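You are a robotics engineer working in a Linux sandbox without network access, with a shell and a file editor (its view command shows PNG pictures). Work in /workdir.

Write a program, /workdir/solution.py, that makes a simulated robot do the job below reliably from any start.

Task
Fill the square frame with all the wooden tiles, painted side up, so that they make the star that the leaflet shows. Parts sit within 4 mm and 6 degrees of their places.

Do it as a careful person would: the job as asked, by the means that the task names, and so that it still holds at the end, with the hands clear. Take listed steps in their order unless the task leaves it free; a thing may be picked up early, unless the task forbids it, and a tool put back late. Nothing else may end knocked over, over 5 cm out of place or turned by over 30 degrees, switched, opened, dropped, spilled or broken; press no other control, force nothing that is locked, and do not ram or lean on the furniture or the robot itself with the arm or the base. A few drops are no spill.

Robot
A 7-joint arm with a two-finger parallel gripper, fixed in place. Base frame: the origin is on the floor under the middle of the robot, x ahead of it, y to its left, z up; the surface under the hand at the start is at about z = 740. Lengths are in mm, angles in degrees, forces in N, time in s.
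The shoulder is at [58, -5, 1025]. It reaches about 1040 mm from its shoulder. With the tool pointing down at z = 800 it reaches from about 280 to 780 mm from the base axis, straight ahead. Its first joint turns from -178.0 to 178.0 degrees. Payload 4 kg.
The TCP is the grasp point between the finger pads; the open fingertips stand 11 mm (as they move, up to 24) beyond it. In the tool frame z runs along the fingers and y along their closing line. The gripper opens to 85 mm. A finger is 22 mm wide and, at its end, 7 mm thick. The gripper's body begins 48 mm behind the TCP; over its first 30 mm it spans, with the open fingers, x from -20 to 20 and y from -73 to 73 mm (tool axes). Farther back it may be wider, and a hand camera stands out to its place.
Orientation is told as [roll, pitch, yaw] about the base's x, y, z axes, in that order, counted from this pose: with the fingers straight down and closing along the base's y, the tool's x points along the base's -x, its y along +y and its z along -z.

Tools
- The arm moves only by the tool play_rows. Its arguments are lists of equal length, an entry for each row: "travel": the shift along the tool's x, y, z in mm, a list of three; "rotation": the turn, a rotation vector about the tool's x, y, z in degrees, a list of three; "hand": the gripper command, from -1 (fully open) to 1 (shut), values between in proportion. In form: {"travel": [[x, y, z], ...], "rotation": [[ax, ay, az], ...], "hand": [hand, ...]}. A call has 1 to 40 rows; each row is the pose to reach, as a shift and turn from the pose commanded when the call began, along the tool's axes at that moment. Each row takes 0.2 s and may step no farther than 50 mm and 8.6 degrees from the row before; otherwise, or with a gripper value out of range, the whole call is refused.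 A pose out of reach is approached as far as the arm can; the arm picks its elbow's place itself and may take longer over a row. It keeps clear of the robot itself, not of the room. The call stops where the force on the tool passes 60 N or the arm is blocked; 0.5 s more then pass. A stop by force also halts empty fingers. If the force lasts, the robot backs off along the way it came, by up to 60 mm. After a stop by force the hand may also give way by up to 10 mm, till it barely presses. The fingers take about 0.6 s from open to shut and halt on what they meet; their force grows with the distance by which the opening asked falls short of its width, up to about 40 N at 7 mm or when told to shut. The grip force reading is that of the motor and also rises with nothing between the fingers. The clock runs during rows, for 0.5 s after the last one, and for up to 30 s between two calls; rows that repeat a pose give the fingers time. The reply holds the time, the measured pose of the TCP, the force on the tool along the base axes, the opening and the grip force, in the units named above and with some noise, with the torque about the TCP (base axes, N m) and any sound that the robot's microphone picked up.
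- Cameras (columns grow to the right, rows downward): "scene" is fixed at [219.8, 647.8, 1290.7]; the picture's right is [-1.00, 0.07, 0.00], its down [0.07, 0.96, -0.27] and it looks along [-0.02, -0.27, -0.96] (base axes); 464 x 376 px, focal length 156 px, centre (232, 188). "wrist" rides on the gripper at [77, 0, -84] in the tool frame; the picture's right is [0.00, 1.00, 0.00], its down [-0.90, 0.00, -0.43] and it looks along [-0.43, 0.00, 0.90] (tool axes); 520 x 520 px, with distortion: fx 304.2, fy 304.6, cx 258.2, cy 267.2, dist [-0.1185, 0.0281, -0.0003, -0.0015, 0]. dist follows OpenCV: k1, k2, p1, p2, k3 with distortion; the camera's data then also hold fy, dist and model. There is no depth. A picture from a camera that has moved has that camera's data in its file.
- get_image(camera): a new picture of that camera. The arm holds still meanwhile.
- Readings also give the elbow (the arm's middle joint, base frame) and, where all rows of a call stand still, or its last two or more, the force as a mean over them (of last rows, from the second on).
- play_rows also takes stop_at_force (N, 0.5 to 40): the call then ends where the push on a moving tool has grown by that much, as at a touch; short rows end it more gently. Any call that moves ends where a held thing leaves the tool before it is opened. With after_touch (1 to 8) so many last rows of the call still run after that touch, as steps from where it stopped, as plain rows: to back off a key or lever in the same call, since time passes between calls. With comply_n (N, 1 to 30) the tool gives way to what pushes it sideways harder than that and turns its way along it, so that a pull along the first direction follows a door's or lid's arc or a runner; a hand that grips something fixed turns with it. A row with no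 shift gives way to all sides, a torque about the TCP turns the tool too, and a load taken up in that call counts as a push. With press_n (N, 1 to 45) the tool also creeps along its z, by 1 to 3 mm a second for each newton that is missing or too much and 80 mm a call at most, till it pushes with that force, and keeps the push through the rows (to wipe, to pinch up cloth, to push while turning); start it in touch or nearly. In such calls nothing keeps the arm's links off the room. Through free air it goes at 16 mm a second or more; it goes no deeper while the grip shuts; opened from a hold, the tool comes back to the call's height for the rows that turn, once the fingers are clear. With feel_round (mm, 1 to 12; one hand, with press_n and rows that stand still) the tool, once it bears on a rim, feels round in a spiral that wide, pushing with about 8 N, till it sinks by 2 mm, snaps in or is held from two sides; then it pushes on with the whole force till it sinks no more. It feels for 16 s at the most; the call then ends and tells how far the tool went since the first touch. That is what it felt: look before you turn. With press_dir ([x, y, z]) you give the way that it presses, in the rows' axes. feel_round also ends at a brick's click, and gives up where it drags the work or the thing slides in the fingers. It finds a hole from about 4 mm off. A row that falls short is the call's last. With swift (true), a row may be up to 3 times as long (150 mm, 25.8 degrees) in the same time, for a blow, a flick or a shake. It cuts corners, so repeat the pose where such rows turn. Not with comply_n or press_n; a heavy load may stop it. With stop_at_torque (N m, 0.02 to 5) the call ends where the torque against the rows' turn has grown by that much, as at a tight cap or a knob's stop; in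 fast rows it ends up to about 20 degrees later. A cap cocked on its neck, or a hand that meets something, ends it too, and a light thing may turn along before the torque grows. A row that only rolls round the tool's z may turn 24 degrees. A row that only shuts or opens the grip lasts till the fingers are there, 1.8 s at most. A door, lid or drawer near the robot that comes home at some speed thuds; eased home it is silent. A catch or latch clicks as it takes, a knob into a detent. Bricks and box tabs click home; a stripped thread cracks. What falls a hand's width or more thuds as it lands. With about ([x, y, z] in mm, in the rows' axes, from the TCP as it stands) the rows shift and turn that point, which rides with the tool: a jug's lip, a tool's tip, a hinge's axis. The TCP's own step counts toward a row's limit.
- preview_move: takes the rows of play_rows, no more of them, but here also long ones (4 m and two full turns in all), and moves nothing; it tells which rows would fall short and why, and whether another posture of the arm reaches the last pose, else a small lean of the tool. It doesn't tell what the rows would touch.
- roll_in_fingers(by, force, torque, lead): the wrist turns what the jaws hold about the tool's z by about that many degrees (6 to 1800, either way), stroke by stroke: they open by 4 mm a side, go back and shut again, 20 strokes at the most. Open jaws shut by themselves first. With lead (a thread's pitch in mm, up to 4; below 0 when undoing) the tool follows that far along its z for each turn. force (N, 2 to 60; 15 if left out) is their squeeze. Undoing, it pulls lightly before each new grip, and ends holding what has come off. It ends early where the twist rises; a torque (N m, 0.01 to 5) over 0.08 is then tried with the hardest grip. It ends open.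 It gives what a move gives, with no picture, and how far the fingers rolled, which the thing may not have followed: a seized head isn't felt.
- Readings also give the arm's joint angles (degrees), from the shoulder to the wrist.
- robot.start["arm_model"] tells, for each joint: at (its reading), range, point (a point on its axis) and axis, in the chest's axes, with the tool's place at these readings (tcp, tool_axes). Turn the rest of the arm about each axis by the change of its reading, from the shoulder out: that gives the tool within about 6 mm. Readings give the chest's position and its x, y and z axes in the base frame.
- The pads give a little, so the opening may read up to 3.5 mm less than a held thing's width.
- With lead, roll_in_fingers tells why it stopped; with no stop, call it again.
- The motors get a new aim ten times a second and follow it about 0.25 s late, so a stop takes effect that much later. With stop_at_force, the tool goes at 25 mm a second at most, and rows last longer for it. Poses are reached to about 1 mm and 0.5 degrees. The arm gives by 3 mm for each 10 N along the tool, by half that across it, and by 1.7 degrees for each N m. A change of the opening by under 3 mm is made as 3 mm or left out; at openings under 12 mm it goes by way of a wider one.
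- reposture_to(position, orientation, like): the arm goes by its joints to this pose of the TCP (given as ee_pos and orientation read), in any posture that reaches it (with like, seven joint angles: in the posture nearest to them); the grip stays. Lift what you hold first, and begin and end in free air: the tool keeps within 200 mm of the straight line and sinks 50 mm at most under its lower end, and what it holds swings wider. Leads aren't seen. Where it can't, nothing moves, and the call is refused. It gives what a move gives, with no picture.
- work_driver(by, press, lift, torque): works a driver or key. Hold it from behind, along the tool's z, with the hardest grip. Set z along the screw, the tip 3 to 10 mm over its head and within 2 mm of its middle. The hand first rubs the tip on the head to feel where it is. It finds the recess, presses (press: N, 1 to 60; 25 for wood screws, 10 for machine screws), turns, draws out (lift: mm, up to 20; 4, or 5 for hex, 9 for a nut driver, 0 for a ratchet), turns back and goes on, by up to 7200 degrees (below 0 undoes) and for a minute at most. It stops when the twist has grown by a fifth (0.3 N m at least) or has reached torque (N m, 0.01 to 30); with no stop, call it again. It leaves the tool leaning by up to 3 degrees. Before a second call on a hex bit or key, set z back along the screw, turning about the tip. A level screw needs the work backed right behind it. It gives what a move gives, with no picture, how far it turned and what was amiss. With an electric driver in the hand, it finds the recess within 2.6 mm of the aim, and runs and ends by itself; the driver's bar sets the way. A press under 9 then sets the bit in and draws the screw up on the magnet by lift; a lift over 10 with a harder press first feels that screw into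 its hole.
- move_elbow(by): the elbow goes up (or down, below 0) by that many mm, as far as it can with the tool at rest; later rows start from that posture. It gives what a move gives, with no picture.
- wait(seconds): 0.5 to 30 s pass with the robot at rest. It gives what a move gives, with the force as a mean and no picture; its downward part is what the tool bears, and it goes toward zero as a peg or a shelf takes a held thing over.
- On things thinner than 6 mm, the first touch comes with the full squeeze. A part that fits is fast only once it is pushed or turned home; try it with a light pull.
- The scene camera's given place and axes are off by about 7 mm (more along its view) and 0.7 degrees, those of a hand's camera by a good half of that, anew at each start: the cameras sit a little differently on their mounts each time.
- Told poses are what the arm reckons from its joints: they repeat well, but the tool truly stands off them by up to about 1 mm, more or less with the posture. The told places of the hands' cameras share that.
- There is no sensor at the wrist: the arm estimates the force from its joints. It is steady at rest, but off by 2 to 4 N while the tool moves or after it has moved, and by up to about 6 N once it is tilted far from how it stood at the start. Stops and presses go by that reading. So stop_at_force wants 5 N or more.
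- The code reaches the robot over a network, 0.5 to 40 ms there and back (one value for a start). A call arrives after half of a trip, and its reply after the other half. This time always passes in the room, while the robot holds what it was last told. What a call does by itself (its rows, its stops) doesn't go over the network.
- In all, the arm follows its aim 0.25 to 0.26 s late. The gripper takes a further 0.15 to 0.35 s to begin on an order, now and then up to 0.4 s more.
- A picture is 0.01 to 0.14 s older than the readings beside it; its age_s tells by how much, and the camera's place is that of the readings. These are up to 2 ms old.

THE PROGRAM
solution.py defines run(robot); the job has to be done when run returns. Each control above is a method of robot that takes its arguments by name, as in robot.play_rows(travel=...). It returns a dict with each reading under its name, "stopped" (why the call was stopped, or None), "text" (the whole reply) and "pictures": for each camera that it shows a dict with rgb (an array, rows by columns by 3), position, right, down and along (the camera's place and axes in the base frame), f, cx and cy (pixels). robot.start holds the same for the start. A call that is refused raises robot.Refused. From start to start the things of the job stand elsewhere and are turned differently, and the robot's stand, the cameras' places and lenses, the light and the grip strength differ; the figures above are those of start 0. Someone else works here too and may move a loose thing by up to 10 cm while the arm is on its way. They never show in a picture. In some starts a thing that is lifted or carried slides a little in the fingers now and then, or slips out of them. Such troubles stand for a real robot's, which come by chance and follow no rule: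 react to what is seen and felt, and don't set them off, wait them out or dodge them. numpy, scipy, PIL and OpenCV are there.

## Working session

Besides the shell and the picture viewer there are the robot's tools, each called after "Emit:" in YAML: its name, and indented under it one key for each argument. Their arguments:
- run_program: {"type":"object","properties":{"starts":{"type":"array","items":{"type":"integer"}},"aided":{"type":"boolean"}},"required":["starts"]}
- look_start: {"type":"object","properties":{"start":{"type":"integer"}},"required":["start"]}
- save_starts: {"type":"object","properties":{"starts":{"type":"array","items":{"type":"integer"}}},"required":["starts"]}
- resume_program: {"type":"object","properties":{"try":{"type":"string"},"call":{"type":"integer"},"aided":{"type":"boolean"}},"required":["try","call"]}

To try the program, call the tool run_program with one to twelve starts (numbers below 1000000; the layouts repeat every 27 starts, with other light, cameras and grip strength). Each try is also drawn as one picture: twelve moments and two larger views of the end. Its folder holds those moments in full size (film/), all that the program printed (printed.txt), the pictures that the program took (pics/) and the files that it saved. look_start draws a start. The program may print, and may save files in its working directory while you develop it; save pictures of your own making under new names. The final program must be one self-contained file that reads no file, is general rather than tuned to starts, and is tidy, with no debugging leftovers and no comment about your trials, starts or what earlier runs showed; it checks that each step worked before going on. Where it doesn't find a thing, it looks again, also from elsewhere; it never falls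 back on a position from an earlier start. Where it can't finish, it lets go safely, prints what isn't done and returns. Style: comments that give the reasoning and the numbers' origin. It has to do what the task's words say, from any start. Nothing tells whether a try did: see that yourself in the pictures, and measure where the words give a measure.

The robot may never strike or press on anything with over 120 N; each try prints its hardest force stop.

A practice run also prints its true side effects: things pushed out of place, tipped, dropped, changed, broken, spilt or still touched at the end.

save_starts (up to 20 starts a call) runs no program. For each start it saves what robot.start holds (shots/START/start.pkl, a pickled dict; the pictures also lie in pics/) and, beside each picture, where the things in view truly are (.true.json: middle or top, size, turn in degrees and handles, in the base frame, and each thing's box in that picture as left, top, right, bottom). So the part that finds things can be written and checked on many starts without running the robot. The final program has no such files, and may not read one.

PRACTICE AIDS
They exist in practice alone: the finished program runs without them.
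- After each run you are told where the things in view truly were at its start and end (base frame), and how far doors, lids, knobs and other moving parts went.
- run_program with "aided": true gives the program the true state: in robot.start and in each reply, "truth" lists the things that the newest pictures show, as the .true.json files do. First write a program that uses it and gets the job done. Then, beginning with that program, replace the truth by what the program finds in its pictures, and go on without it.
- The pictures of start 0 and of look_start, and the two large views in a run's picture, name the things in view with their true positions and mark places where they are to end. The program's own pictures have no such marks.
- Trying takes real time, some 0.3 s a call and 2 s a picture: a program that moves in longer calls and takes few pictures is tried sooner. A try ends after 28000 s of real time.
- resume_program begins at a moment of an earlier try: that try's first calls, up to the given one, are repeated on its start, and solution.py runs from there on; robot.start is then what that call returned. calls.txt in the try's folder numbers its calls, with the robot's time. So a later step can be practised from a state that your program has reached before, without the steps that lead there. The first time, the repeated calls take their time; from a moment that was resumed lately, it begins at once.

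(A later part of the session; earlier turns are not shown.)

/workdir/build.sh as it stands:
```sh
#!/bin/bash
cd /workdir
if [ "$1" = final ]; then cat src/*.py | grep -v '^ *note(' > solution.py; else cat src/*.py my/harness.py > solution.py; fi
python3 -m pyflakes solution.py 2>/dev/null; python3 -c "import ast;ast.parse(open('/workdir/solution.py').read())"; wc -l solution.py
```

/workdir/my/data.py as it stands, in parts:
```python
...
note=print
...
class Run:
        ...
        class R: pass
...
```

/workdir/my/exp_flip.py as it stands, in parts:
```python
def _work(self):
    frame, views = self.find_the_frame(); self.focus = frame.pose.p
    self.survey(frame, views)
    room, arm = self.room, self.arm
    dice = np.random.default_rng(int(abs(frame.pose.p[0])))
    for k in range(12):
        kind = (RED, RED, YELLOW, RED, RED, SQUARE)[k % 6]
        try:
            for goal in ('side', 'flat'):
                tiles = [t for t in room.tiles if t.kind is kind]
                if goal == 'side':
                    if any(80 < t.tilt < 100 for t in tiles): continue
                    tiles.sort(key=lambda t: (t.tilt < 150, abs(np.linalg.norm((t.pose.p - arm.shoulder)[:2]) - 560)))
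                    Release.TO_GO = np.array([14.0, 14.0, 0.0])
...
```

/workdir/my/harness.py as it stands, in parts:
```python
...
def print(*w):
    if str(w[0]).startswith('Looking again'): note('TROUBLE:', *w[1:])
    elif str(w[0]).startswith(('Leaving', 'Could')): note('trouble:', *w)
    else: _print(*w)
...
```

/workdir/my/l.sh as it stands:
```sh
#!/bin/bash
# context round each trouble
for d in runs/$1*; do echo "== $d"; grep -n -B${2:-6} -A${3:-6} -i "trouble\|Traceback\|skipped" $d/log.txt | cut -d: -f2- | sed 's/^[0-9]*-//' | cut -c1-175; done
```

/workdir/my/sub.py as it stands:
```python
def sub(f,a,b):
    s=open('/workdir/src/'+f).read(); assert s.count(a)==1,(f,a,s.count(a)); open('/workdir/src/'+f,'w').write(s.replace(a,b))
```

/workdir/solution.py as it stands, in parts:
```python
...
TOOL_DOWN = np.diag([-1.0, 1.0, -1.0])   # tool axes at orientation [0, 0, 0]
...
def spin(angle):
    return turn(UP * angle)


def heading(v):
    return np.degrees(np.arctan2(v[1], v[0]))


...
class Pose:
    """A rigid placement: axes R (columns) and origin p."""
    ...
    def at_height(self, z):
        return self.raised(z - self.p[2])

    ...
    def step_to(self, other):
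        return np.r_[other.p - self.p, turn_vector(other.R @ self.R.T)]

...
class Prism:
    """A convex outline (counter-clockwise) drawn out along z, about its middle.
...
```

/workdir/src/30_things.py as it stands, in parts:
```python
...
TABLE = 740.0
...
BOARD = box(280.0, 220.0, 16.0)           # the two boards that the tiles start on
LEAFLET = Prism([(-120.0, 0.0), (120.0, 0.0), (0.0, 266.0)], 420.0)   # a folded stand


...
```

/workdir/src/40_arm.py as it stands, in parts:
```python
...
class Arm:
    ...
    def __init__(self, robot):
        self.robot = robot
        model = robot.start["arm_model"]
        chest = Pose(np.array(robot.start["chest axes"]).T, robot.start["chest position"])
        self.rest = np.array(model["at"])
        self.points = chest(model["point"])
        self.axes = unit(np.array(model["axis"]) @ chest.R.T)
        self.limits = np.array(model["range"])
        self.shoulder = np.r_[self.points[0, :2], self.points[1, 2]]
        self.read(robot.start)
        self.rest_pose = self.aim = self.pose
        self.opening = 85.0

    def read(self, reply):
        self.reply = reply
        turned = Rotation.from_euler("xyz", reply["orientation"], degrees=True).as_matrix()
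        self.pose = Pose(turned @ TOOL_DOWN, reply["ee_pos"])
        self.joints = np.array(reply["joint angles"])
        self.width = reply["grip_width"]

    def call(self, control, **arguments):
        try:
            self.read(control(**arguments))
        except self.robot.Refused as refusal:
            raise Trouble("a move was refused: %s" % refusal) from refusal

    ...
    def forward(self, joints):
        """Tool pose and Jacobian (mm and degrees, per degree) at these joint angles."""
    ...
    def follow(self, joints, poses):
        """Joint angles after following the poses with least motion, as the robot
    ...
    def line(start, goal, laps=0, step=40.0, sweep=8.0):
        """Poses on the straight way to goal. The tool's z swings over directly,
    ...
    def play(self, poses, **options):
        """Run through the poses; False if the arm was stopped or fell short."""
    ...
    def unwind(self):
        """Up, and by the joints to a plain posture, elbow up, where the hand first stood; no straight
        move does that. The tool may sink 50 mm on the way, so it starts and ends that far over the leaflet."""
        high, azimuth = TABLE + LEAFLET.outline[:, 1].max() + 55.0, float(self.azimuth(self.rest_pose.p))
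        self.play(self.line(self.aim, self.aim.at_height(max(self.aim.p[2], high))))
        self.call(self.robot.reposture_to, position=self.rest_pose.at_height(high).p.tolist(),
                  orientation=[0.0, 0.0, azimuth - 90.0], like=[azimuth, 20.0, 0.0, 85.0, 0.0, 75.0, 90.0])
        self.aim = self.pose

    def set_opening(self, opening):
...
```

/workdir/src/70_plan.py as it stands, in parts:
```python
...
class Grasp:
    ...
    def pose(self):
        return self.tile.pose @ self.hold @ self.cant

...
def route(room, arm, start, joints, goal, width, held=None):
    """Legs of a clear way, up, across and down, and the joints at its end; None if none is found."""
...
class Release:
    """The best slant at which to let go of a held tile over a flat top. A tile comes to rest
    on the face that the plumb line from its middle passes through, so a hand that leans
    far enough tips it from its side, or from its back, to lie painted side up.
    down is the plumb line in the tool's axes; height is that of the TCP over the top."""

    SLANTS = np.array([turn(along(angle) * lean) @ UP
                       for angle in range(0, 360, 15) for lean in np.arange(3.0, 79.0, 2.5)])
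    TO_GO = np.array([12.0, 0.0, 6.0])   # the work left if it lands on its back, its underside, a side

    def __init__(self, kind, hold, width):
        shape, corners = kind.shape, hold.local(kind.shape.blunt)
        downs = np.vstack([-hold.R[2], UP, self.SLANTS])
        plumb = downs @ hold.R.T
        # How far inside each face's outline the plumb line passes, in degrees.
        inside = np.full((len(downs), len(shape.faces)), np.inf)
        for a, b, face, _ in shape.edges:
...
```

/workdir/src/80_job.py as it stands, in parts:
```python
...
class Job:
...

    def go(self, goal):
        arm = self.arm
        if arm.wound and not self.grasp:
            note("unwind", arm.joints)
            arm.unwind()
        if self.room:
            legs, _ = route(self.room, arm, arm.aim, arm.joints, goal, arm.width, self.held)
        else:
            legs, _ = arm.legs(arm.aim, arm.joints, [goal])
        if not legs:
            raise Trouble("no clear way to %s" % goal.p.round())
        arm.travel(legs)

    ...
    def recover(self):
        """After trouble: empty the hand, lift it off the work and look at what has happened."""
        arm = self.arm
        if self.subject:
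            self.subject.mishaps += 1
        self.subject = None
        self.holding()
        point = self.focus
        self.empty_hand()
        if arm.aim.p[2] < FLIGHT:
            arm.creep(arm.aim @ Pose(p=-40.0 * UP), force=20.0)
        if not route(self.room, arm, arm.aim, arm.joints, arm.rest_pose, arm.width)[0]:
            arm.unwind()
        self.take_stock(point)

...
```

```bash
cd /workdir && ./build.sh dev; grep -h "EXP" runs/031*/log.txt | cut -d' ' -f4- | sort | cut -c1-150; ./my/l.sh 031_start474 3 0 | cut -c1-130
```

```text
2118 solution.py
flat gre tilt 90 -> 0 moved 0 fall 3 cost 0.2 [ 0.71 -0.    0.7 ] steady -7.6 [ 1.64 -0.61 19.25] [-0. -1.  0.]
flat gre tilt 90 -> 0 moved 1 fall 0 cost 0.1 [ 0.5  -0.    0.87] steady -20.6 [ 1.43 -0.6  20.06] [-0. -1.  0.]
flat gre tilt 90 -> 0 moved 1 fall 34 cost 1.2 [-0.93  0.    0.37] steady -5.2 [ 2.3   0.49 19.17] [0. 1. 0.]
flat gre tilt 90 -> 0 moved 3 fall 9 cost 0.5 [-0.89  0.    0.45] steady -8.9 [-1.66  0.21 18.24] [ 0. -1.  0.]
flat gre tilt 90 -> 0 moved 7 fall 42 cost 1.2 [ 0.74 -0.    0.67] steady -2.7 [-2.09 -0.17 17.95] [ 0.  0. -1.]
flat gre tilt 91 -> 0 moved 5 fall 23 cost 0.9 [-0.91  0.    0.41] steady -7.6 [ 1.73  0.   16.96] [ 0.01 -1.    0.  ]
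flat gre tilt 91 -> 0 moved 8 fall 46 cost 1.3 [ 0.77 -0.    0.64] steady -2.3 [-2.07  0.33 18.26] [ 0.  1. -0.]
flat red tilt 91 -> 0 moved 4 fall 37 cost 4.5 [0.  0.8 0.6] steady 2.9 [ 0.23  0.1  28.61] [-0.92  0.01 -0.39]
flat red tilt 91 -> 91 moved 0 fall 1 cost 6.0 [ 0.14 -0.    0.99] steady -13.5 [ 0.06  1.02 25.68] [-0.97  0.   -0.23]
flat red tilt 92 -> 0 moved 10 fall 37 cost 4.6 [0.  0.8 0.6] steady 2.9 [ 0.69  0.14 28.54] [ 0.92  0.   -0.38]
flat red tilt 92 -> 0 moved 4 fall 37 cost 4.6 [ 0.  -0.8  0.6] steady 2.9 [-0.99  0.   28.69] [ 0.92 -0.   -0.38]
flat red tilt 92 -> 0 moved 4 fall 37 cost 5.2 [0.  0.8 0.6] steady 2.9 [ 0.13 -0.73 28.11] [-0.92  0.01 -0.38]
flat red tilt 92 -> 0 moved 5 fall 37 cost 4.8 [0.  0.8 0.6] steady 2.9 [ 0.33 -0.33 28.57] [-0.92  0.01 -0.39]
flat red tilt 92 -> 0 moved 7 fall 37 cost 4.6 [ 0.  -0.8  0.6] steady 2.9 [-5.89  0.23 28.84] [-0.92 -0.    0.38]
flat red tilt 92 -> 91 moved 0 fall 1 cost 6.0 [-0.14  0.    0.99] steady -13.5 [-0.12 -0.47 28.86] [ 0.97 -0.   -0.23]
flat red tilt 92 -> 92 moved 35 fall 68 cost 6.0 [ 0.22 -0.37  0.9 ] steady 0.2 [ 0.18  0.02 25.17] [-0.24  0.   -0.97]
flat red tilt 93 -> 0 moved 10 fall 37 cost 4.8 [0.  0.8 0.6] steady 2.9 [ 0.36 -0.46 28.78] [-0.92  0.02 -0.39]
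flat red tilt 93 -> 0 moved 10 fall 37 cost 4.9 [ 0.  -0.8  0.6] steady 2.9 [-5.81  0.16 28.12] [-0.92 -0.   -0.38]
flat red tilt 93 -> 0 moved 4 fall 37 cost 4.5 [0.  0.8 0.6] steady 2.9 [-6.6   0.87 28.55] [-0.92 -0.    0.38]
flat red tilt 93 -> 0 moved 4 fall 37 cost 4.7 [0.  0.8 0.6] steady 2.9 [ 0.41  0.1  28.08] [ 0.92 -0.02  0.38]
flat red tilt 93 -> 0 moved 5 fall 37 cost 4.7 [ 0.  -0.8  0.6] steady 2.9 [ 0.59 -0.09 28.21] [0.92 0.02 0.38]
flat red tilt 93 -> 0 moved 8 fall 37 cost 4.5 [0.  0.8 0.6] steady 2.9 [-0.56  0.29 28.33] [ 0.93  0.01 -0.38]
flat red tilt 93 -> 0 moved 9 fall 37 cost 4.6 [0.  0.8 0.6] steady 2.9 [ 0.46  0.11 28.39] [-0.92  0.02 -0.38]
flat red tilt 93 -> 0 moved 9 fall 37 cost 4.7 [0.  0.8 0.6] steady 2.9 [-0.49 -0.1  28.45] [-0.92  0.02 -0.38]
flat yel tilt 91 -> 92 moved 1 fall 1 cost 6.0 [-0.14  0.    0.99] steady 7.6 [-12.85   0.29  25.23] [-0.97 -0.    0.23]
flat yel tilt 92 -> 0 moved 9 fall 40 cost 2.8 [ 0.   -0.77  0.64] steady 4.0 [-1.12 -0.02 25.21] [-0.93 -0.01 -0.38]
flat yel tilt 93 -> 0 moved 8 fall 40 cost 3.3 [0.   0.77 0.64] steady 4.0 [12.93 -0.33 24.11] [ 0.93 -0.    0.38]
flat yel tilt 93 -> 0 moved 9 fall 37 cost 2.3 [0.  0.8 0.6] steady 4.8 [ 0.82 -0.08 28.26] [ 0.92 -0.01  0.38]
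side gre tilt 0 -> 90 moved 0 fall 2 cost 0.4 [-0.94  0.    0.33] steady -2.5 [ 0.81 -0.36 20.33] [ 0.95 -0.   -0.31]
side gre tilt 0 -> 90 moved 1 fall 2 cost 0.4 [-0.94  0.    0.33] steady -2.1 [ 0.74  0.3  19.86] [ 0.  1. -0.]
side gre tilt 0 -> 90 moved 1 fall 2 cost 0.4 [-0.94  0.    0.33] steady -2.3 [ 1.67  0.44 20.03] [ 0. -1. -0.]
side gre tilt 0 -> 90 moved 1 fall 2 cost 0.4 [-0.94  0.    0.33] steady -2.4 [ 1.63  0.16 20.07] [ 0. -1.  0.]
side gre tilt 0 -> 90 moved 5 fall 2 cost 0.4 [-0.94  0.    0.33] steady -2.6 [ 1.69 -0.51 20.16] [-0. -1. -0.]
side gre tilt 0 -> 91 moved 0 fall 2 cost 0.4 [-0.94  0.    0.33] steady -2.1 [ 0.56 -0.38 19.61] [0. 1. 0.]
side gre tilt 0 -> 91 moved 1 fall 2 cost 0.4 [-0.94  0.    0.33] steady -2.4 [ 0.83  0.13 20.39] [-0.  1.  0.]
side red tilt 0 -> 78 moved 0 fall 46 cost 1.5 [-0.98  0.    0.21] steady -14.5 [ 0.63 -0.59 27.11] [ 0.92 -0.39  0.  ]
side red tilt 0 -> 78 moved 0 fall 46 cost 1.5 [-0.98  0.    0.21] steady 2.1 [-0.6  -0.06 27.53] [-0.92 -0.39  0.  ]
side red tilt 0 -> 91 moved 43 fall 46 cost 1.6 [-0.98  0.    0.21] steady 2.2 [ 0.81 -0.12 27.25] [ 0.92  0.38 -0.  ]
side red tilt 0 -> 92 moved 18 fall 46 cost 1.4 [-0.91  0.    0.41] steady -14.4 [ 2.03  0.43 27.48] [-0.9   0.38  0.19]
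side red tilt 0 -> 92 moved 19 fall 46 cost 1.6 [-0.98  0.    0.21] steady 2.1 [ 0.46 -0.35 27.52] [0.92 0.38 0.  ]
side red tilt 0 -> 92 moved 20 fall 46 cost 1.5 [-0.98  0.    0.21] steady 2.1 [-1.18 -0.12 27.83] [-0.92 -0.39  0.  ]
side red tilt 0 -> 92 moved 22 fall 46 cost 1.5 [-0.98  0.    0.21] steady 2.2 [-0.57 -0.24 27.43] [-0.92 -0.39  0.  ]
side red tilt 0 -> 92 moved 23 fall 46 cost 1.6 [-0.98  0.    0.21] steady 1.9 [-0.27  0.29 27.82] [-0.92 -0.38 -0.  ]
side red tilt 0 -> 93 moved 18 fall 46 cost 1.4 [-0.91  0.    0.41] steady 3.0 [ 1.4   0.26 26.8 ] [ 0.9   0.39 -0.19]
side red tilt 0 -> 93 moved 19 fall 46 cost 1.4 [-0.91  0.    0.41] steady 3.3 [ 1.66 -0.12 26.1 ] [ 0.9   0.39 -0.19]
side red tilt 0 -> 93 moved 22 fall 46 cost 1.5 [-0.98  0.    0.21] steady 2.2 [ 0.14 -0.26 27.33] [-0.92 -0.39  0.  ]
side red tilt 0 -> 93 moved 23 fall 46 cost 1.5 [-0.94  0.    0.33] steady -14.6 [ 0.68 -0.13 27.31] [-0.92  0.39  0.1 ]
side red tilt 0 -> 93 moved 23 fall 46 cost 1.6 [-0.98  0.    0.21] steady 2.3 [-0.27 -0.56 27.23] [-0.92 -0.38  0.  ]
side red tilt 0 -> 93 moved 27 fall 46 cost 1.5 [-0.98  0.    0.21] steady -14.5 [ 0.19  0.34 27.72] [-0.92  0.39  0.  ]
side red tilt 0 -> 93 moved 31 fall 46 cost 1.5 [-0.98  0.    0.21] steady -14.4 [-1.07 -0.04 27.3 ] [-0.92  0.38 -0.  ]
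side yel tilt 0 -> 0 moved 29 fall 40 cost 1.0 [0.42 0.11 0.9 ] steady 4.7 [-3.15  0.38 22.52] [ 0.54 -0.38  0.75]
side yel tilt 0 -> 92 moved 25 fall 45 cost 1.5 [-0.98  0.    0.21] steady -16.0 [ 0.79  0.29 24.  ] [-0.92  0.39  0.1 ]
side yel tilt 0 -> 93 moved 32 fall 46 cost 1.5 [-0.94  0.    0.33] steady -6.2 [ 1.79 -0.47 23.59] [ 0.9   0.38 -0.19]
== runs/031_start474
[88 212] width 27.3 27.0 44.1
[91 214] held 0.93 0.92 [ 0.04 -0.19 -0.01 -0.   -0.   -0.02] [-0.7  -0.08  1.21 -0.02 -0.98  0.21]
[91 214] set down [604.  22. 777.] fall 37 cost 4.6 [ 0.  -0.8  0.6]
[93 218] TROUBLE the tile has slipped out
-
[112 261] width 21.3 21.0 44.7
[115 263] held 0.80 0.92 [ 0.29  0.05 -0.01 -0.    0.    0.71] [ 0.48  0.04 -1.02  0.03  1.92  0.7 ]
[115 263] set down [601.  43. 774.] fall 37 cost 2.1 [ 0.  -0.8  0.6]
[118 272] TROUBLE the tile has slipped out
-
[215 470] width 46.5 46.0 44.6
[218 473] held 0.88 0.90 [ 0.52  0.18 -0.02  0.   -0.   -0.1 ] [ 0.64  0.2  -0.66  0.01 -0.72 -0.14]
[218 473] set down [217. 369. 768.] fall 2 cost 0.4 [-0.94  0.    0.33]
[220 478] TROUBLE the tile has slipped out
```

```bash
cd /workdir && grep -B8 -A8 -H "tilt 0 -> 78" runs/031*/log.txt | cut -c6-175; cat src/65_tiles.py
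```

```text
031_start209/log.txt-[181 403] take red diamond [674.1 154.2 753.5] tilt 0 cost -0.2 [-0. -0. -1.] 49.526911934581186
031_start209/log.txt-[183 407]   follow red d 0.94 0.95 [-0.07  0.35 -0.    0.   -0.    0.1 ]
031_start209/log.txt-[186 413] width 32.8 32.526911934581186 35.5
031_start209/log.txt-[189 416] held 0.80 0.84 [-0.66 -0.06  0.03 -0.   -0.    0.29] [-1.05  0.13  0.9  -0.02 -1.06  0.19]
031_start209/log.txt-[189 416] set down [636. 130. 787.] fall 46 cost 1.5 [-0.98  0.    0.21]
031_start209/log.txt-[195 429] trouble: Leaving out a view: no clear way to [634. 160. 865.]
031_start209/log.txt-[195 429] trouble: Leaving out a view: no clear way to [693. 156. 865.]
031_start209/log.txt-[195 429] trouble: Leaving out a view: no clear way to [662. 139. 915.]
031_start209/log.txt:[195 429] EXP side red tilt 0 -> 78 moved 0 fall 46 cost 1.5 [-0.98  0.    0.21] steady 2.1 [-0.6  -0.06 27.53] [-0.92 -0.39  0.  ]
031_start209/log.txt-[195 429] fetch: cost 0.4, of it release 0.4, fall 2 46.0 [-0.22  0.22 -0.95] [-0.94  0.    0.33]
031_start209/log.txt-[195 429] take green square [533.9 199.9 764. ] tilt 0 cost 0.0 [-0.22  0.22 -0.95] 63.0
031_start209/log.txt-[197 436]   follow green 0.95 0.86 [-0.19 -0.73  0.    0.    0.   -0.12]
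031_start209/log.txt-[200 442] width 46.4 46.0 36.0
031_start209/log.txt-[203 444] held 0.75 0.55 [ 0.6   0.16  0.   -0.   -0.    0.  ] [ 0.11  0.12 -1.78  0.01 -6.75  0.1 ]
031_start209/log.txt-[203 444] set down [226. 427. 768.] fall 2 cost 0.4 [-0.94  0.    0.33]
031_start209/log.txt-[211 460] unwind [  29.2   45.2  -55.5   97.3 -138.2  -60.8   48. ]
031_start209/log.txt-[217 481] EXP side gre tilt 0 -> 90 moved 1 fall 2 cost 0.4 [-0.94  0.    0.33] steady -2.4 [ 1.63  0.16 20.07] [ 0. -1.  0.]

031_start221/log.txt-[158 330] fetch: cost 1.4, of it release 1.6, fall 46 32.526911934581186 [-0. -0. -1.] [-0.98  0.    0.21]
031_start221/log.txt-[158 330] take red diamond [609.7  68.4 753.5] tilt 0 cost -0.2 [-0. -0. -1.] 49.526911934581186
031_start221/log.txt-[160 334]   follow red d 0.95 0.96 [-0.21  0.05  0.   -0.    0.    0.17]
031_start221/log.txt-[163 339] width 32.6 32.526911934581186 42.4
031_start221/log.txt-[166 342] held 0.87 0.88 [ 0.23 -0.59  0.01  0.   -0.   -0.29] [ 0.19 -0.53  0.07  0.01 -0.97 -0.48]
031_start221/log.txt-[166 342] set down [592.  54. 786.] fall 46 cost 1.5 [-0.98  0.    0.21]
031_start221/log.txt-[172 355] trouble: Leaving out a view: no clear way to [587.  95. 865.]
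031_start221/log.txt-[172 355] trouble: Leaving out a view: no clear way to [612.  71. 915.]
031_start221/log.txt:[172 355] EXP side red tilt 0 -> 78 moved 0 fall 46 cost 1.5 [-0.98  0.    0.21] steady -14.5 [ 0.63 -0.59 27.11] [ 0.92 -0.39  0.  ]
031_start221/log.txt-[172 355] fetch: cost 0.4, of it release 0.4, fall 1 46.0 [-0.3   0.06 -0.95] [-0.94  0.    0.33]
031_start221/log.txt-[172 355] take green square [498.3 381.7 764. ] tilt 0 cost 0.0 [-0.3   0.06 -0.95] 63.0
031_start221/log.txt-[174 362]   follow green 0.95 0.85 [ 0.12  0.36  0.    0.    0.   -0.03]
031_start221/log.txt-[177 368] width 46.2 46.0 42.9
031_start221/log.txt-[180 370] held 0.74 0.73 [ 0.97  0.44 -0.04  0.   -0.    0.06] [ 1.04  0.39 -0.29 -0.   -0.28  0.19]
031_start221/log.txt-[180 370] set down [131. 602. 784.] fall 2 cost 0.4 [-0.94  0.    0.33]
031_start221/log.txt-[192 397] EXP side gre tilt 0 -> 90 moved 1 fall 2 cost 0.4 [-0.94  0.    0.33] steady -2.3 [ 1.67  0.44 20.03] [ 0. -1. -0.]
031_start221/log.txt-[192 397] fetch: cost 0.7, of it release 0.1, fall 0 46.0 [-0.66  0.56 -0.5 ] [ 0.5  -0.    0.87]


# --------------------------------------------------------- finding the tiles

def colour_maps(view, room, sought=()):
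    """For each kind's paint and for bare wood, how much each pixel looks like it,
    from -1 to 1; 0 where it can't be told. The limits lie midway between the tones
    of the paints and those of the boards (redness 0.26, blueness -0.37) and table.
    A kind that is sought is allowed for in less likely places, too."""
    red, blue, light = view.tones()
    warm = red - blue
    # In strong light the red channel is full first; such a pixel is redder than it reads.
    burnt = view.logs[..., 0] > FULL - 0.02
    maps = {SQUARE: (-red - 0.14) / 0.07, RED: (red - 0.58) / 0.12,
            YELLOW: np.minimum(-blue - red - 0.3 - 0.1 * burnt, red - 0.05 + 0.1 * burnt) / 0.08}
    # White paint is pale against wood, though its sides take on some of the wood's glow.
    pale = np.maximum((blue + 0.17) / 0.04, np.minimum((blue + 0.24) / 0.06, 0.0))
    pale = np.minimum.reduce([pale, (red + 0.08) / 0.04, (0.35 - red) / 0.05, (light + 0.9) / 0.2])
    # Against the table it is only a little warmer or lighter than the table close by,
    # or, where that is nearly white itself, full in all channels.
    on_wood = view.cover(room.bases)
    plain = np.float32(table_pixels(view) & ~on_wood & (light < 0.35))
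    around = [cv2.blur(tone * plain, (121, 121)) / (cv2.blur(plain, (121, 121)) + 0.02) for tone in (warm, light)]
    unlike = np.maximum.reduce([(cv2.GaussianBlur(warm, (0, 0), 1.0) - around[0] - 0.045) / 0.025,
                                (light - around[1] - 0.25) / 0.08, (view.logs.min(axis=2) - FULL + 0.022) / 0.015])
    maps[TRIANGLE] = np.where(cv2.erode(np.uint8(on_wood), np.ones((7, 7))), pale, np.minimum(pale, unlike))
    # A tile's bare wood (warmth 0.37) is paler than the frame's floor (0.51) and the boards (0.64).
    # In their glow it can be as warm as they are, so there warmth doesn't speak against it.
    bare = np.minimum.reduce([(-blue - 0.13) / 0.04, (red + 0.02) / 0.04, -maps[RED], -maps[YELLOW]])
    maps["bare"] = np.minimum(bare, np.where(on_wood, np.maximum((0.47 - warm) / 0.08, 0.0) * ~burnt, 1.0))
    # The rim is as pale as a tile, and so are wall and floor beyond the table.
    rim = view.cover(room.frame.bodies[1:], 2)
    if TRIANGLE in sought and rim.any():
        rim &= warm > np.median(warm[rim]) / 2   # white paint (0.11) is less than half as warm as the rim (0.38)
    grid = np.stack(np.meshgrid(*(np.linspace(0, n - 1, 65) for n in view.size)), -1)
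    beyond = room.table.distance(view.on_level(grid, TABLE - 1.0)).reshape(65, 65)
    doubt = (cv2.resize(beyond, tuple(view.size)) > 0) & ~on_wood | rim
    for key in (TRIANGLE, "bare"):
        # Opening removes the thin fringe where wood blurs into the table.
        image = np.where(doubt, np.minimum(maps[key], 0), maps[key])
        maps[key] = cv2.morphologyEx(image, cv2.MORPH_OPEN, np.ones((5, 5)))
    # Another paint may be a tile in front, so it counts less against a kind than the background does.
    painted = np.maximum.reduce([maps[kind] for kind in KINDS]) > 0.5
    maps = {key: np.where(painted & (key in KINDS), np.maximum(image, -0.4), image) for key, image in maps.items()}
    unknown = view.cover(view.fingers + ([room.leaflet] if room.leaflet else []), 4)
    unknown[[0, -1]] = unknown[:, [0, -1]] = True
    return {key: np.float32(np.clip(image, -1.0, 1.0) * ~unknown) for key, image in maps.items()}


def area_sum(row_sums, pixels, edges, count=12):
    """For many convex figures at once, the sum of an image over each. row_sums are
    its running sums along the rows; pixels holds each figure's corners."""
    a, b = (pixels[:, edges[:, k], None] for k in (0, 1))
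    top, bottom = a[..., 1].min(axis=1), a[..., 1].max(axis=1)
    y = top + (bottom - top) * (np.arange(count, dtype=np.float32) + 0.5) / count
    part = (y[:, None] - a[..., 1]) / (b[..., 1] - a[..., 1] + 1e-4)
    x, crossed = a[..., 0] + part * (b[..., 0] - a[..., 0]), np.abs(part - 0.5) <= 0.501
    left, right = (View.sample(row_sums, np.stack([k * np.where(crossed, k * x, -3e4).max(axis=1) - 0.5, y], -1))
                   for k in (-1, 1))
    return ((right - left) * (bottom - top)).mean(axis=1)


class Match:
    """How well poses of a tile near a point fit the colours in some views."""

    def __init__(self, kind, point, views):
        self.kind, self.looks = kind, []
        for view in views:
            colours = view.colours
            scale = (view.camera.local(point)[2] / view.focal[0]) ** 2 / len(views)
            self.looks.append((view, np.cumsum(colours[kind] * np.float32(scale), axis=1),
                               np.cumsum((colours["bare"] - colours[kind]) * np.float32(scale), axis=1)))
        edges = np.array(kind.shape.edges)
        self.outline = np.vstack([edges[(edges[:, 2] < 2)], edges[(edges[:, 2] > edges[:, 3]) & (edges[:, 3] > 1)]])
        self.underside = edges[edges[:, 2] == 1]

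    def __call__(self, R, p):
        """The area (square mm) of right colour under each pose, less that of wrong colour."""
        corners = np.einsum("nij,cj->nci", R, self.kind.shape.corners) + p[:, None]
        score = -30.0 * np.maximum(TABLE - 1.0 - corners[..., 2].min(axis=1), 0.0)
        for view, paint, bare in self.looks:
            pixels = np.float32(view.project(corners))
            shows = np.einsum("ni,ni->n", R[..., 2], p - view.camera.p) > self.kind.height / 2
            score += area_sum(paint, pixels, self.outline) + shows * area_sum(bare, pixels, self.underside)
        return score

    def climb(self, R, p, spread, rounds=14, axes=np.eye(3)):
        """Improve many poses by ever smaller random steps, dropping the worst on the
        way. spread counts as give does in fit. Returns the survivors, best first."""
        dice, score = np.random.default_rng(len(p)), self(R, p)
        for k in range(rounds):
            keep = np.argsort(-score)[:int(100 * 0.08 ** (k / (rounds - 1)))]
            R, p, score, n = R[keep], p[keep], score[keep], len(keep)
            tries = 480 // n
            steps = dice.normal(size=(tries * n, 2, 3)) * np.reshape(spread, (2, 3)) * 0.15 ** (k / rounds)
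            steps = steps * dice.uniform(0.2, 1.0, (tries * n, 1, 1)) @ axes.T
            new_R = Rotation.from_rotvec(steps[:, 1], degrees=True).as_matrix() @ np.tile(R, (tries, 1, 1))
            new_p = steps[:, 0] + np.tile(p, (tries, 1))
            new = self(new_R, new_p)
            best = new.reshape(tries, n).argmax(axis=0) * n + np.arange(n)
            better = new[best] > score
            R[better], p[better], score[better] = new_R[best[better]], new_p[best[better]], new[best[better]]
        return [Pose(R[i], p[i]) for i in np.argsort(-score)]


def seeing(views, point, room, most=5):
    """The nearest views that show the point well."""
    probes = point + np.array([[0, 0, 0], [18, 0, 0], [-18, 0, 0], [0, 18, 0], [0, -18, 0]])
    good = [view for view in views if not view.hidden(probes, [room.leaflet] if room.leaflet else []).any()]
    return sorted(good, key=lambda view: np.linalg.norm(view.camera.p - point))[:most]


def colouring(tile, views, others):
    """How well the faces of a tile that the views show have their colours, from -1 to 1."""
    shape, total, weight = tile.shape, 0.0, 1e-6
    for view in views:
        sight = unit(tile.pose.local(view.camera.p))
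        for k, face in enumerate(shape.faces):
            middle = shape.corners[face].mean(axis=0)
            points = tile.pose([middle + part * (c - middle) for c in shape.corners[face] for part in (0.3, 0.7)])
            share = max(sight @ shape.normals[k] - 0.15, 0.0) * (1.0 if k < 2 else 0.5) * ~view.hidden(points, others)
            values = view.sample(view.colours["bare" if k == 1 else tile.kind], view.project(points))
            total, weight = total + share @ values, weight + share @ np.where(values, 1.0, 0.1)
    return total / weight


def settle(tile, views, room):
    """Fit a tile to its edges. If it then lies about flat on something, it lies exactly
    so. Returns the share of its edges that the views bear out, 0 if its colours are wrong."""
    others = [body for body in room.near(tile.pose.p, 80.0) if body is not tile]
    start = tile.pose
    share = fit([tile], views, FREE, others)
    # Turned over it would have the same edges; only the colours tell which side is painted.
    over = Pose(turn([180.0, 0.0, 0.0]))
    if colouring(Tile(tile.kind, tile.pose @ over), views, others) > colouring(tile, views, others) + 0.02:
        start, tile.pose = start @ over, tile.pose @ over
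        share = fit([tile], views, FREE, others, (3, 2, 2))
    # The free fit is always a little better, the more so where neighbours hide many edges.
    for pose, enough in ((start, 0.72), (tile.pose, 0.85)):
        up = pose.R[:, 2]
        z = min(room.levels(pose.p, 20.0) + tile.kind.height / 2, key=lambda z: abs(z - pose.p[2]))
        if abs(up[2]) > np.cos(np.radians(7.0)) and abs(pose.p[2] - z) < 3.5:
            flat = Tile(tile.kind, Pose(shortest_turn(up, UP * np.sign(up[2])) @ pose.R, pose.p).at_height(z))
            flat_share = fit([flat], views, FLAT + [0, 0, 0.3, 0, 0, 0], others, (4, 3, 2, 2))
            if flat_share > enough * share and abs(flat.pose.p[2] - z) < 2.0:
                tile.pose, share = flat.pose.at_height(z), flat_share
                break
    return share * (colouring(tile, views, others) > 0.25)


def locate(kind, seed, views, room):
    """The tile of this kind near the seed, in whatever way it lies; or None. The colours
    lead to within some 20 degrees of its pose, and the edges decide."""
    dice, match, found = np.random.default_rng(0), Match(kind, seed, views), []

    def weigh(pose):
        tile = Tile(kind, pose)
        share = settle(tile, views, room)
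        found.append((share, match(tile.pose.R[None], tile.pose.p[None])[0], tile))
        return max(found, key=lambda entry: entry[0] * entry[1])

    # Most tiles lie flat, so that is always tried by itself, either side up.
    for flip in (0.0, 180.0):
        R = Rotation.from_euler("xz", [(flip, yaw) for yaw in dice.uniform(0, 360, 400)], degrees=True).as_matrix()
        p = seed + dice.normal(size=(400, 3)) * 7.0
        p[:, 2] = dice.choice(room.levels(seed, 30.0), 400) + kind.height / 2
        weigh(match.climb(R, p, [5.0, 5.0, 0.0, 0.0, 0.0, 12.0], 8)[0])
    R, p = Rotation.from_quat(dice.normal(size=(2000, 4))).as_matrix(), seed + dice.normal(size=(2000, 3)) * 7.0
    tried = []
    for pose in match.climb(R, p, [6.0, 6.0, 5.0, 16.0, 16.0, 16.0]):
        if all(angle_between(pose.R[:, 2], up) > 10.0 for up in tried):
            tried.append(pose.R[:, 2])
            share, area, tile = weigh(pose)
    if share < 0.8 or abs(tile.pose.R[2, 2]) < 0.999:
        start = tile.pose
        for angle in range(0, 360, 60):
            share, area, tile = weigh(start @ Pose(turn(along(angle) * 14.0)))
    note("tile?", kind.name, seed.round(), len(views), "share %.2f area %.0f" % (share, area), tile.pose.p.round(1), round(tile.tilt))
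    apart = all(body.gaps(tile.shape, tile.pose.R[None], tile.pose.p[None])[0] > -4.0 for body in room.near(seed, 80.0))
    # Where little of its colour can be told, its edges have to be all the clearer.
    return tile if apart and (share > 0.5 and area > 250.0 or share > 0.8 and area > 100.0) else None


def strike_out(view, tiles, sought=()):
    """Pixels that known tiles explain say nothing about others, unless they
    plainly have the paint of another kind that is sought: it may lie on top."""
    explained = view.cover(tiles, 3)
    for key, image in view.colours.items():
        on_top = key in sought and (image > 0.8) & ~view.cover([tile for tile in tiles if tile.kind is key], 3)
        image[explained & np.logical_not(on_top)] = 0.0


def blobs(view, kind, room):
    """(area, place) of each patch of this kind's colour on the table that could be a tile.
    A tile has a sharp outline, whereas glare fades out softly."""
    mask = (view.colours[kind] > 0.2) | ((view.colours["bare"] > 0.55) & (kind is TRIANGLE))
    mask = cv2.morphologyEx(np.uint8(mask), cv2.MORPH_OPEN, np.ones((5, 5)))
    count, labels, stats, middles = cv2.connectedComponentsWithStats(mask)
    outline = mask > cv2.erode(mask, np.ones((3, 3)))
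    steps = cv2.morphologyEx(view.logs, cv2.MORPH_GRADIENT, np.ones((7, 7)))[outline].max(axis=1)
    for k in range(1, count):
        # A tile's middle is about this high on a board; higher where it hides a known tile.
        point = view.on_level([middles[k]], TABLE + 22.0)
        tops = [tile.top + 6.0 for tile in room.tiles if tile.blocks(view.camera.p, point)[0]]
        point = view.on_level([middles[k]], max(tops))[0] if tops else point[0]
        area = stats[k, cv2.CC_STAT_AREA] * (view.camera.local(point)[2] / view.focal[0]) ** 2
        # From a fifth of a triangle to a heap of tiles.
        if (200.0 < area < 15000.0 and room.table.distance(point - UP * 40.0) < 10.0
                and np.median(steps[labels[outline] == k]) > 0.06):
            yield area, point


def update_tiles(views, room, close_by=()):
    """Bring the room's tiles up to date with the views: follow those that are known, drop
    those that are gone, add the new. Returns the places of colours still unexplained.
    Tiles that aren't close by were measured better before, so they are only checked."""
    sought = [kind for kind in KINDS if room.missing(kind) > 0]
    for view in views:
        view.colours = colour_maps(view, room, sought)
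    for tile in list(room.tiles):
        near = seeing(views, tile.pose.p, room)
        others = [body for body in room.near(tile.pose.p, 80.0) if body is not tile]
        if len(near) > 1 and (tile in close_by or colouring(tile, near, others) < 0.4):
            tile.examined, before = False, tile.pose
            share = settle(tile, near, room)
            # It takes less to believe that a tile has stayed than that it has moved.
            if share < (0.45 if np.abs(before.step_to(tile.pose)).max() < 2.0 else 0.6):
                room.tiles.remove(tile)
    for view in views:
        strike_out(view, room.tiles, sought)
    unexplained = []
    for kind in (RED, YELLOW, SQUARE, TRIANGLE):   # the tall ones hide the others
        tried = []
        for _, seed in sorted((blob for view in views for blob in blobs(view, kind, room)), key=lambda blob: -blob[0]):
            near = seeing(views, seed, room)
            if any(np.linalg.norm(seed - p) < 20.0 for p in tried) or room.explains(kind, seed):
                continue
            tried.append(seed)
            tile = locate(kind, seed, near, room) if len(near) > 1 else None
            if tile:
                room.tiles.append(tile)
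                for view in views:
                    strike_out(view, [tile])
            else:
                unexplained.append((kind, seed))
    return [(kind, seed) for kind, seed in unexplained if not room.explains(kind, seed)]


def strays(view, room, point, reach):
    """Does the view show tile colours near the point that no known tile explains?"""
    view.colours = colour_maps(view, room)
    strike_out(view, room.tiles + view.held)
    return any(area > 300.0 and np.linalg.norm((place - point)[:2]) < reach
               for kind in KINDS for area, place in blobs(view, kind, room))


def follow_tile(tile, view, room, least_share=0.55):
    """Fit a known tile to one view, which tells little about its height and tilt.
    False, and the tile is left as it was, if it isn't made out there."""
    others, before = [body for body in room.near(tile.pose.p, 80.0) if body is not tile] + view.held, tile.pose
    share = fit([tile], [view], FLAT if tile.flat else [3.0, 3.0, 0.15, 0.3, 0.3, 2.0], others)
    colour = colouring(tile, [view], others)
    note("  follow", tile.kind.name[:5], "%.2f %.2f" % (share, colour), before.step_to(tile.pose).round(2))
    if share < least_share or colour < -0.2:
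        tile.pose = before
    return tile.pose is not before


def follow_frame(views, room):
    """Fit the frame, with the tiles in it, to the views. It seems to stand a little
    differently in each posture of the arm. False if it isn't where it was."""
    things = [room.frame] + room.framed
    before = [thing.pose for thing in things]
    for thing, pose in zip(things, before):
        thing.pose = pose.raised(TABLE + FLOOR - before[0].p[2])
    bodies = [body for view in views for body in view.held] + room.tiles
    joint = fit(things, views, FLAT + [0, 0, 0.1, 0, 0, 0], bodies)
    share = fit([Frame(room.frame.pose)], views, FLAT / 100, bodies, (2,))
    note("frame share %.2f %.2f" % (joint, share), before[0].step_to(room.frame.pose).round(2))
    share = max(share, joint)
    if share < 0.55:
        for thing, pose in zip(things, before):
            thing.pose = pose
    return share >= 0.55


def follow_held(tile, view, room):
    """Fit the held tile. The pads keep it centred and square to them, so it can only
    have slid along them or swung about their line. False if it isn't made out."""
    axes, start, others = view.tool.R, tile.pose, []
    share = fit([tile], [view], [3.0, 0.5, 0.1, 0.02, 0.02, 0.5], others, axes=axes)
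    slid = Tile(tile.kind, start)
    if share < 0.8:
        view.colours = colour_maps(view, room)
        strike_out(view, room.tiles)
        R, p = np.tile(start.R, (100, 1, 1)), np.tile(start.p, (100, 1))
        slid.pose = Match(tile.kind, start.p, [view]).climb(R, p, [4.0, 0.0, 3.0, 0.0, 8.0, 0.0], 10, axes)[0]
    slid_share = fit([slid], [view], [8.0, 0.3, 8.0, 0.1, 8.0, 0.5], others, axes=axes)
    note("held %.2f %.2f" % (share, slid_share), *[np.r_[(d := start.step_to(t.pose))[:3] @ axes, d[3:] @ axes].round(2) for t in (tile, slid)])
    # With more freedom a fit is always a little better, so only a clear gain shows a slide.
    if slid_share > share + 0.15:
        tile.pose, share = slid.pose, slid_share
    return share > 0.5
```

```bash
cd /workdir && cat > /tmp/f3.py <<'E'
exec(open('/workdir/my/data.py').read())
for name,n in (('031_start209',195),('031_start221',172)):
    r=Run(name)
    for k in range(n-6,n+1):
        c=r.calls[k-1]; print(k,c[0],c[2].get('ee_pos'),c[2].get('orientation'),c[2].get('joint angles'))
E
python3 /tmp/f3.py; grep -h "Leaving" runs/02[34]*/log.txt runs/030*/log.txt | wc -l;  grep -H "Leaving" runs/02[34]*/log.txt runs/030*/log.txt | head -20
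```

```text
189 get_image None None None
190 play_rows [636.2, 130.0, 817.1] [0.9, 78.0, -159.2] [-38.8, 96.2, -57.9, 128.5, 19.2, -73.2, 72.4]
191 play_rows [636.5, 130.2, 796.9] [-1.5, 78.1, -161.5] [-39.3, 99.1, -56.4, 126.7, 22.3, -72.4, 72.2]
192 play_rows [636.6, 130.1, 787.2] [-1.7, 78.2, -161.7] [-39.4, 100.3, -55.4, 125.8, 24.0, -72.1, 71.7]
193 play_rows [636.1, 130.2, 786.3] [-1.8, 78.2, -161.8] [-39.4, 100.4, -55.3, 125.8, 24.1, -72.1, 71.7]
194 play_rows [594.2, 115.4, 795.2] [-1.6, 78.1, -161.5] [-42.7, 101.1, -52.4, 133.3, 26.8, -77.0, 74.0]
195 play_rows [594.7, 115.1, 795.8] [-1.8, 78.1, -161.7] [-42.6, 100.9, -52.5, 133.3, 26.6, -77.0, 73.9]
166 get_image None None None
167 play_rows [592.4, 53.7, 815.8] [0.3, 78.1, -139.6] [-48.6, 73.9, -30.0, 122.2, 66.4, -54.3, 23.2]
168 play_rows [592.4, 53.6, 795.0] [0.3, 78.0, -139.6] [-48.3, 76.9, -29.0, 120.6, 67.3, -54.9, 24.4]
169 play_rows [592.4, 53.8, 786.1] [1.1, 78.3, -138.8] [-48.2, 78.4, -28.5, 119.8, 67.7, -55.4, 25.1]
170 play_rows [592.4, 53.9, 784.0] [0.7, 77.8, -139.2] [-48.0, 78.3, -28.5, 119.8, 67.4, -55.1, 25.1]
171 play_rows [558.7, 25.4, 794.5] [0.9, 77.8, -139.0] [-53.7, 76.3, -26.1, 123.5, 73.3, -55.7, 24.1]
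172 play_rows [558.8, 25.6, 794.4] [0.9, 77.8, -139.0] [-53.7, 76.4, -26.2, 123.4, 73.3, -55.7, 24.0]
6
runs/024_start316/log.txt:[1 0] trouble: Leaving out a view: no clear way to [ 439.  472. 1014.]
runs/024_start316/log.txt:[1 0] trouble: Leaving out a view: no clear way to [ 491.  326. 1070.]
runs/024_start316/log.txt:[1 0] trouble: Leaving out a view: no clear way to [ 581.  140. 1070.]
runs/024_start316/log.txt:[1 0] trouble: Leaving out a view: no clear way to [ 338.  463. 1070.]
runs/024_start316/log.txt:[1 0] trouble: Leaving out a view: no clear way to [ 491.  326. 1070.]
runs/024_start316/log.txt:[3 12] trouble: Leaving out a view: no clear way to [ 338.  463. 1070.]
```

```bash
cd /workdir && python3 - <<'E'
exec(open('/workdir/my/sub.py').read())
sub('40_arm.py', '''        self.rest_pose = self.aim = self.pose
        self.opening = 85.0
''', '''        self.rest_pose = self.aim = self.pose
        self.opening = 85.0
        # A plain posture, elbow up, over where the hand first stood. On its way there
        # the tool may sink by 50 mm, so it is that much higher than the leaflet.
        azimuth = self.azimuth(self.pose.p)
        self.plain_pose = Pose(spin(azimuth - 90.0) @ TOOL_DOWN, self.pose.p).at_height(TABLE + LEAFLET_HEIGHT + 55.0)
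        joints = np.array([azimuth, 20.0, 0.0, 85.0, 0.0, 75.0, 90.0])
        self.plain_joints = self.follow(joints, self.line(self.forward(joints)[0], self.plain_pose))[0]
''')
sub('40_arm.py', '''        """Up, and by the joints to a plain posture, elbow up, where the hand first stood; no straight
        move does that. The tool may sink 50 mm on the way, so it starts and ends that far over the leaflet."""
        high, azimuth = TABLE + LEAFLET.outline[:, 1].max() + 55.0, float(self.azimuth(self.rest_pose.p))
        self.play(self.line(self.aim, self.aim.at_height(max(self.aim.p[2], high))))
        self.call(self.robot.reposture_to, position=self.rest_pose.at_height(high).p.tolist(),
                  orientation=[0.0, 0.0, azimuth - 90.0], like=[azimuth, 20.0, 0.0, 85.0, 0.0, 75.0, 90.0])
        self.aim = self.pose
''', '''        """Up, and then by the joints to the plain posture; no straight move leads there from a wound one."""
        goal = self.plain_pose
        self.play(self.line(self.aim, self.aim.at_height(max(self.aim.p[2], goal.p[2]))))
        self.call(self.robot.reposture_to, position=goal.p.tolist(), like=self.plain_joints.tolist(),
                  orientation=[0.0, 0.0, float(heading(-goal.R[:, 0]))])
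        self.aim = self.pose
''')
sub('30_things.py', '''LEAFLET = Prism([(-120.0, 0.0), (120.0, 0.0), (0.0, 266.0)], 420.0)   # a folded stand
''', '''LEAFLET_HEIGHT = 266.0
LEAFLET = Prism([(-120.0, 0.0), (120.0, 0.0), (0.0, LEAFLET_HEIGHT)], 420.0)   # a folded stand
''')
sub('80_job.py', '''    def go(self, goal):
        arm = self.arm
        if arm.wound and not self.grasp:
            note("unwind", arm.joints)
            arm.unwind()
        if self.room:
            legs, _ = route(self.room, arm, arm.aim, arm.joints, goal, arm.width, self.held)
        else:
            legs, _ = arm.legs(arm.aim, arm.joints, [goal])
        if not legs:
''', '''    def way(self, start, joints, goal):
        """Legs to the goal, or None. Till the room is known, the hand stays high and goes straight."""
        if self.room:
            return route(self.room, self.arm, start, joints, goal, self.arm.width, self.held)[0]
        return self.arm.legs(start, joints, [goal])[0]

    def go(self, goal):
        """Move the hand by a clear way; if it is empty, by way of the plain posture where that helps."""
        arm = self.arm
        legs = self.way(arm.aim, arm.joints, goal)
        if not self.grasp and (arm.wound or not legs) and self.way(arm.plain_pose, arm.plain_joints, goal):
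            note("unwind", arm.joints)
            try:
                arm.unwind()
            except Trouble as trouble:
                print("Staying in this posture:", trouble)
            legs = self.way(arm.aim, arm.joints, goal)
        if not legs:
''')
sub('80_job.py', '''        if not route(self.room, arm, arm.aim, arm.joints, arm.rest_pose, arm.width)[0]:
            arm.unwind()
''', '')
sub('70_plan.py', 'TO_GO = np.array([12.0, 0.0, 6.0])', 'TO_GO = np.array([14.0, 0.0, 7.5])')
E
grep -n "rest_pose\|266" src/*.py; sed -i "s/('Leaving', 'Could')/('Leaving', 'Could', 'Staying')/" my/harness.py
cat > /tmp/f4.py <<'E'
exec(open('/workdir/my/data.py').read())
for name in ('030_start316','030_start494','030_start460','031_start221'):
    r=Run(name); a=r.arm(r.pics[5]); print(a.plain_pose.p,a.plain_joints, a.forward(a.plain_joints)[0].step_to(a.plain_pose), heading(-a.plain_pose.R[:,0]), a.azimuth(a.plain_pose.p)-90)
    for c in r.calls:
        if c[0]=='reposture_to': print('   ',c[1],c[2]['joint angles'])
E
python3 /tmp/f4.py
sed -i 's/np.array(\[12.0, 0.0, 6.0\])/np.array([14.0, 0.0, 7.5])/g; s/range(12)/range(10)/' my/exp_flip.py
cat src/*.py my/exp_flip.py my/harness.py > solution.py
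```

```text
src/30_things.py:14:LEAFLET_HEIGHT = 266.0
src/40_arm.py:22:        self.rest_pose = self.aim = self.pose
src/40_arm.py:65:        pose = chain @ self.rest_pose
[ 449.6   17.8 1061. ] [ 2.25 11.38 -0.19 90.88  0.04 77.79 90.21] [ 0.  0.  0.  0.  0. -0.] -87.36874620550395 -87.36874620550395
    {'position': [449.6, 17.8, 1061.0], 'orientation': [0.0, 0.0, -87.36874620550395], 'like': [2.631253794496054, 20.0, 0.0, 85.0, 0.0, 75.0, 90.0]} [-1.4, 11.5, -4.9, 90.8, 1.2, 77.7, 88.8]
[ 505.6  -82.9 1061. ] [-10.59  19.91   0.13  79.25  -0.02  80.89  90.14] [ 0. -0.  0.  0.  0. -0.] -100.54900795909938 -100.54900795909937
[ 456.3   54.7 1061. ] [ 7.55 12.69 -0.15 89.23  0.03 78.08 90.18] [ 0.  0.  0. -0.  0. -0.] -82.12711830099471 -82.12711830099471
[ 464.2  130.2 1061. ] [17.62 15.98 -0.04 84.8  -0.03 79.2  90.25] [ 0.  0.  0. -0.  0. -0.] -72.13662501319759 -72.13662501319759
```

Emit:
run_program:
  starts: [209,221,316]

```text
start 209: the program ran to its end; ended at 860 s after 412 calls; force stops 0; side effects: none; picture: runs/032_start209/film.png
truly, at the start (base frame, mm): square tile frame middle [358.0, 538.0, 748.0], turned -42.0 degrees; square tile middle [-62.0, 717.0, 761.0], turned 175.0 degrees; square tile middle [236.0, 685.0, 764.0], turned -39.0 degrees; square tile middle [534.0, 199.0, 764.0], turned -45.0 degrees; square tile middle [532.0, 428.0, 764.0], turned -49.0 degrees; triangle tile middle [139.0, 546.0, 764.0], turned 30.0 degrees; triangle tile middle [116.0, 696.0, 764.0], turned 43.0 degrees; triangle tile middle [512.0, 311.0, 764.0], turned 46.0 degrees; triangle tile middle [681.0, 251.0, 752.0], turned 9.0 degrees; diamond tile middle [63.0, 631.0, 766.0], turned -105.0 degrees; diamond tile middle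 [108.0, 817.0, 766.0], turned -46.0 degrees; diamond tile middle [334.0, 355.0, 756.0], turned -134.0 degrees; diamond tile middle [583.0, 253.0, 766.0], turned -46.0 degrees; diamond tile middle [56.0, 766.0, 769.0], turned -50.0 degrees; diamond tile middle [184.0, 634.0, 769.0], turned -50.0 degrees; diamond tile middle [466.0, 261.0, 769.0], turned -38.0 degrees
truly, at the end (base frame, mm): square tile frame middle [358.0, 538.0, 748.0], turned -42.0 degrees; square tile middle [-62.0, 717.0, 761.0], turned 175.0 degrees; square tile middle [236.0, 685.0, 764.0], turned -39.0 degrees; square tile middle [421.0, 348.0, 764.0], turned 120.0 degrees; square tile middle [532.0, 428.0, 764.0], turned -49.0 degrees; triangle tile middle [139.0, 546.0, 764.0], turned 30.0 degrees; triangle tile middle [116.0, 696.0, 764.0], turned 43.0 degrees; triangle tile middle [512.0, 311.0, 764.0], turned 46.0 degrees; triangle tile middle [681.0, 251.0, 752.0], turned 9.0 degrees; diamond tile middle [63.0, 631.0, 766.0], turned -105.0 degrees; diamond tile middle [108.0, 817.0, 766.0], turned -46.0 degrees; diamond tile middle [279.0, 392.0, 750.0], turned -162.0 degrees; diamond tile middle [595.0, 325.0, 766.0], turned 115.0 degrees; diamond tile middle [56.0, 766.0, 769.0], turned -50.0 degrees; diamond tile middle [184.0, 634.0, 769.0], turned -50.0 degrees; diamond tile middle [466.0, 261.0, 769.0], turned -38.0 degrees
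Not laid: green square, green square, green square, green square, white triangle, white triangle, white triangle, white triangle, yellow diamond, yellow diamond, yellow diamond, yellow diamond, red diamond, red diamond, red diamond, red diamond
t 859.7 cpu 84 troubles 1 [209 440] TROUBLE the fingers did not close on the red diamond as they should

start 221: the program ran to its end; ended at 2756 s after 1324 calls; force stops 0; side effects: none; picture: runs/032_start221/film.png
truly, at the start (base frame, mm): square tile frame middle [325.0, 504.0, 748.0], turned -45.0 degrees; square tile middle [-64.0, 700.0, 764.0], turned 77.0 degrees; square tile middle [181.0, 687.0, 764.0], turned 79.0 degrees; square tile middle [501.0, 131.0, 764.0], turned 177.0 degrees; square tile middle [499.0, 382.0, 764.0], turned -11.0 degrees; triangle tile middle [67.0, 559.0, 764.0], turned 43.0 degrees; triangle tile middle [145.0, 806.0, 748.0], turned 97.0 degrees; triangle tile middle [509.0, 248.0, 764.0], turned -48.0 degrees; triangle tile middle [640.0, 217.0, 764.0], turned 19.0 degrees; diamond tile middle [14.0, 635.0, 766.0], turned -58.0 degrees; diamond tile middle [79.0, 844.0, 766.0], turned -14.0 degrees; diamond tile middle [322.0, 303.0, 764.0], turned 116.0 degrees; diamond tile middle [558.0, 197.0, 766.0], turned -49.0 degrees; diamond tile middle [15.0, 753.0, 769.0], turned -57.0 degrees; diamond tile middle [128.0, 608.0, 769.0], turned -56.0 degrees; diamond tile middle [406.0, 202.0, 769.0], turned -117.0 degrees
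truly, at the end (base frame, mm): 
Not laid: green square, green square, green square, green square, white triangle, white triangle, white triangle, white triangle, yellow diamond, yellow diamond, yellow diamond, yellow diamond, red diamond, red diamond, red diamond, red diamond
t 2755.8 cpu 210 troubles 3 [155 350] TROUBLE the red diamond is not where it was|[189 417] TROUBLE the tile has slipped out|[228 493] TROUBLE the tile has slipped out

start 316: the program ran to its end; ended at 679 s after 314 calls; force stops 0; side effects: none; picture: runs/032_start316/film.png
truly, at the start (base frame, mm): square tile frame middle [437.0, 469.0, 748.0], turned -50.0 degrees; square tile middle [33.0, 634.0, 764.0], turned -106.0 degrees; square tile middle [346.0, 606.0, 764.0], turned -52.0 degrees; square tile middle [609.0, 88.0, 764.0], turned -119.0 degrees; square tile middle [579.0, 356.0, 764.0], turned -41.0 degrees; triangle tile middle [197.0, 453.0, 748.0], turned 48.0 degrees; triangle tile middle [185.0, 634.0, 764.0], turned 46.0 degrees; triangle tile middle [589.0, 235.0, 764.0], turned 44.0 degrees; triangle tile middle [737.0, 231.0, 764.0], turned 103.0 degrees; diamond tile middle [140.0, 584.0, 766.0], turned -47.0 degrees; diamond tile middle [170.0, 754.0, 766.0], turned -42.0 degrees; diamond tile middle [401.0, 256.0, 758.0], turned -87.0 degrees; diamond tile middle [658.0, 174.0, 766.0], turned -48.0 degrees; diamond tile middle [121.0, 700.0, 769.0], turned -46.0 degrees; diamond tile middle [258.0, 577.0, 769.0], turned -46.0 degrees; diamond tile middle [541.0, 187.0, 769.0], turned -41.0 degrees
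truly, at the end (base frame, mm): 
Not laid: green square, green square, green square, green square, white triangle, white triangle, white triangle, white triangle, yellow diamond, yellow diamond, yellow diamond, yellow diamond, red diamond, red diamond, red diamond, red diamond
t 679.2 cpu 92 troubles 2 [123 262] TROUBLE the tile has slipped out|[305 661] TROUBLE the fingers did not close on the red diamond as they should
```

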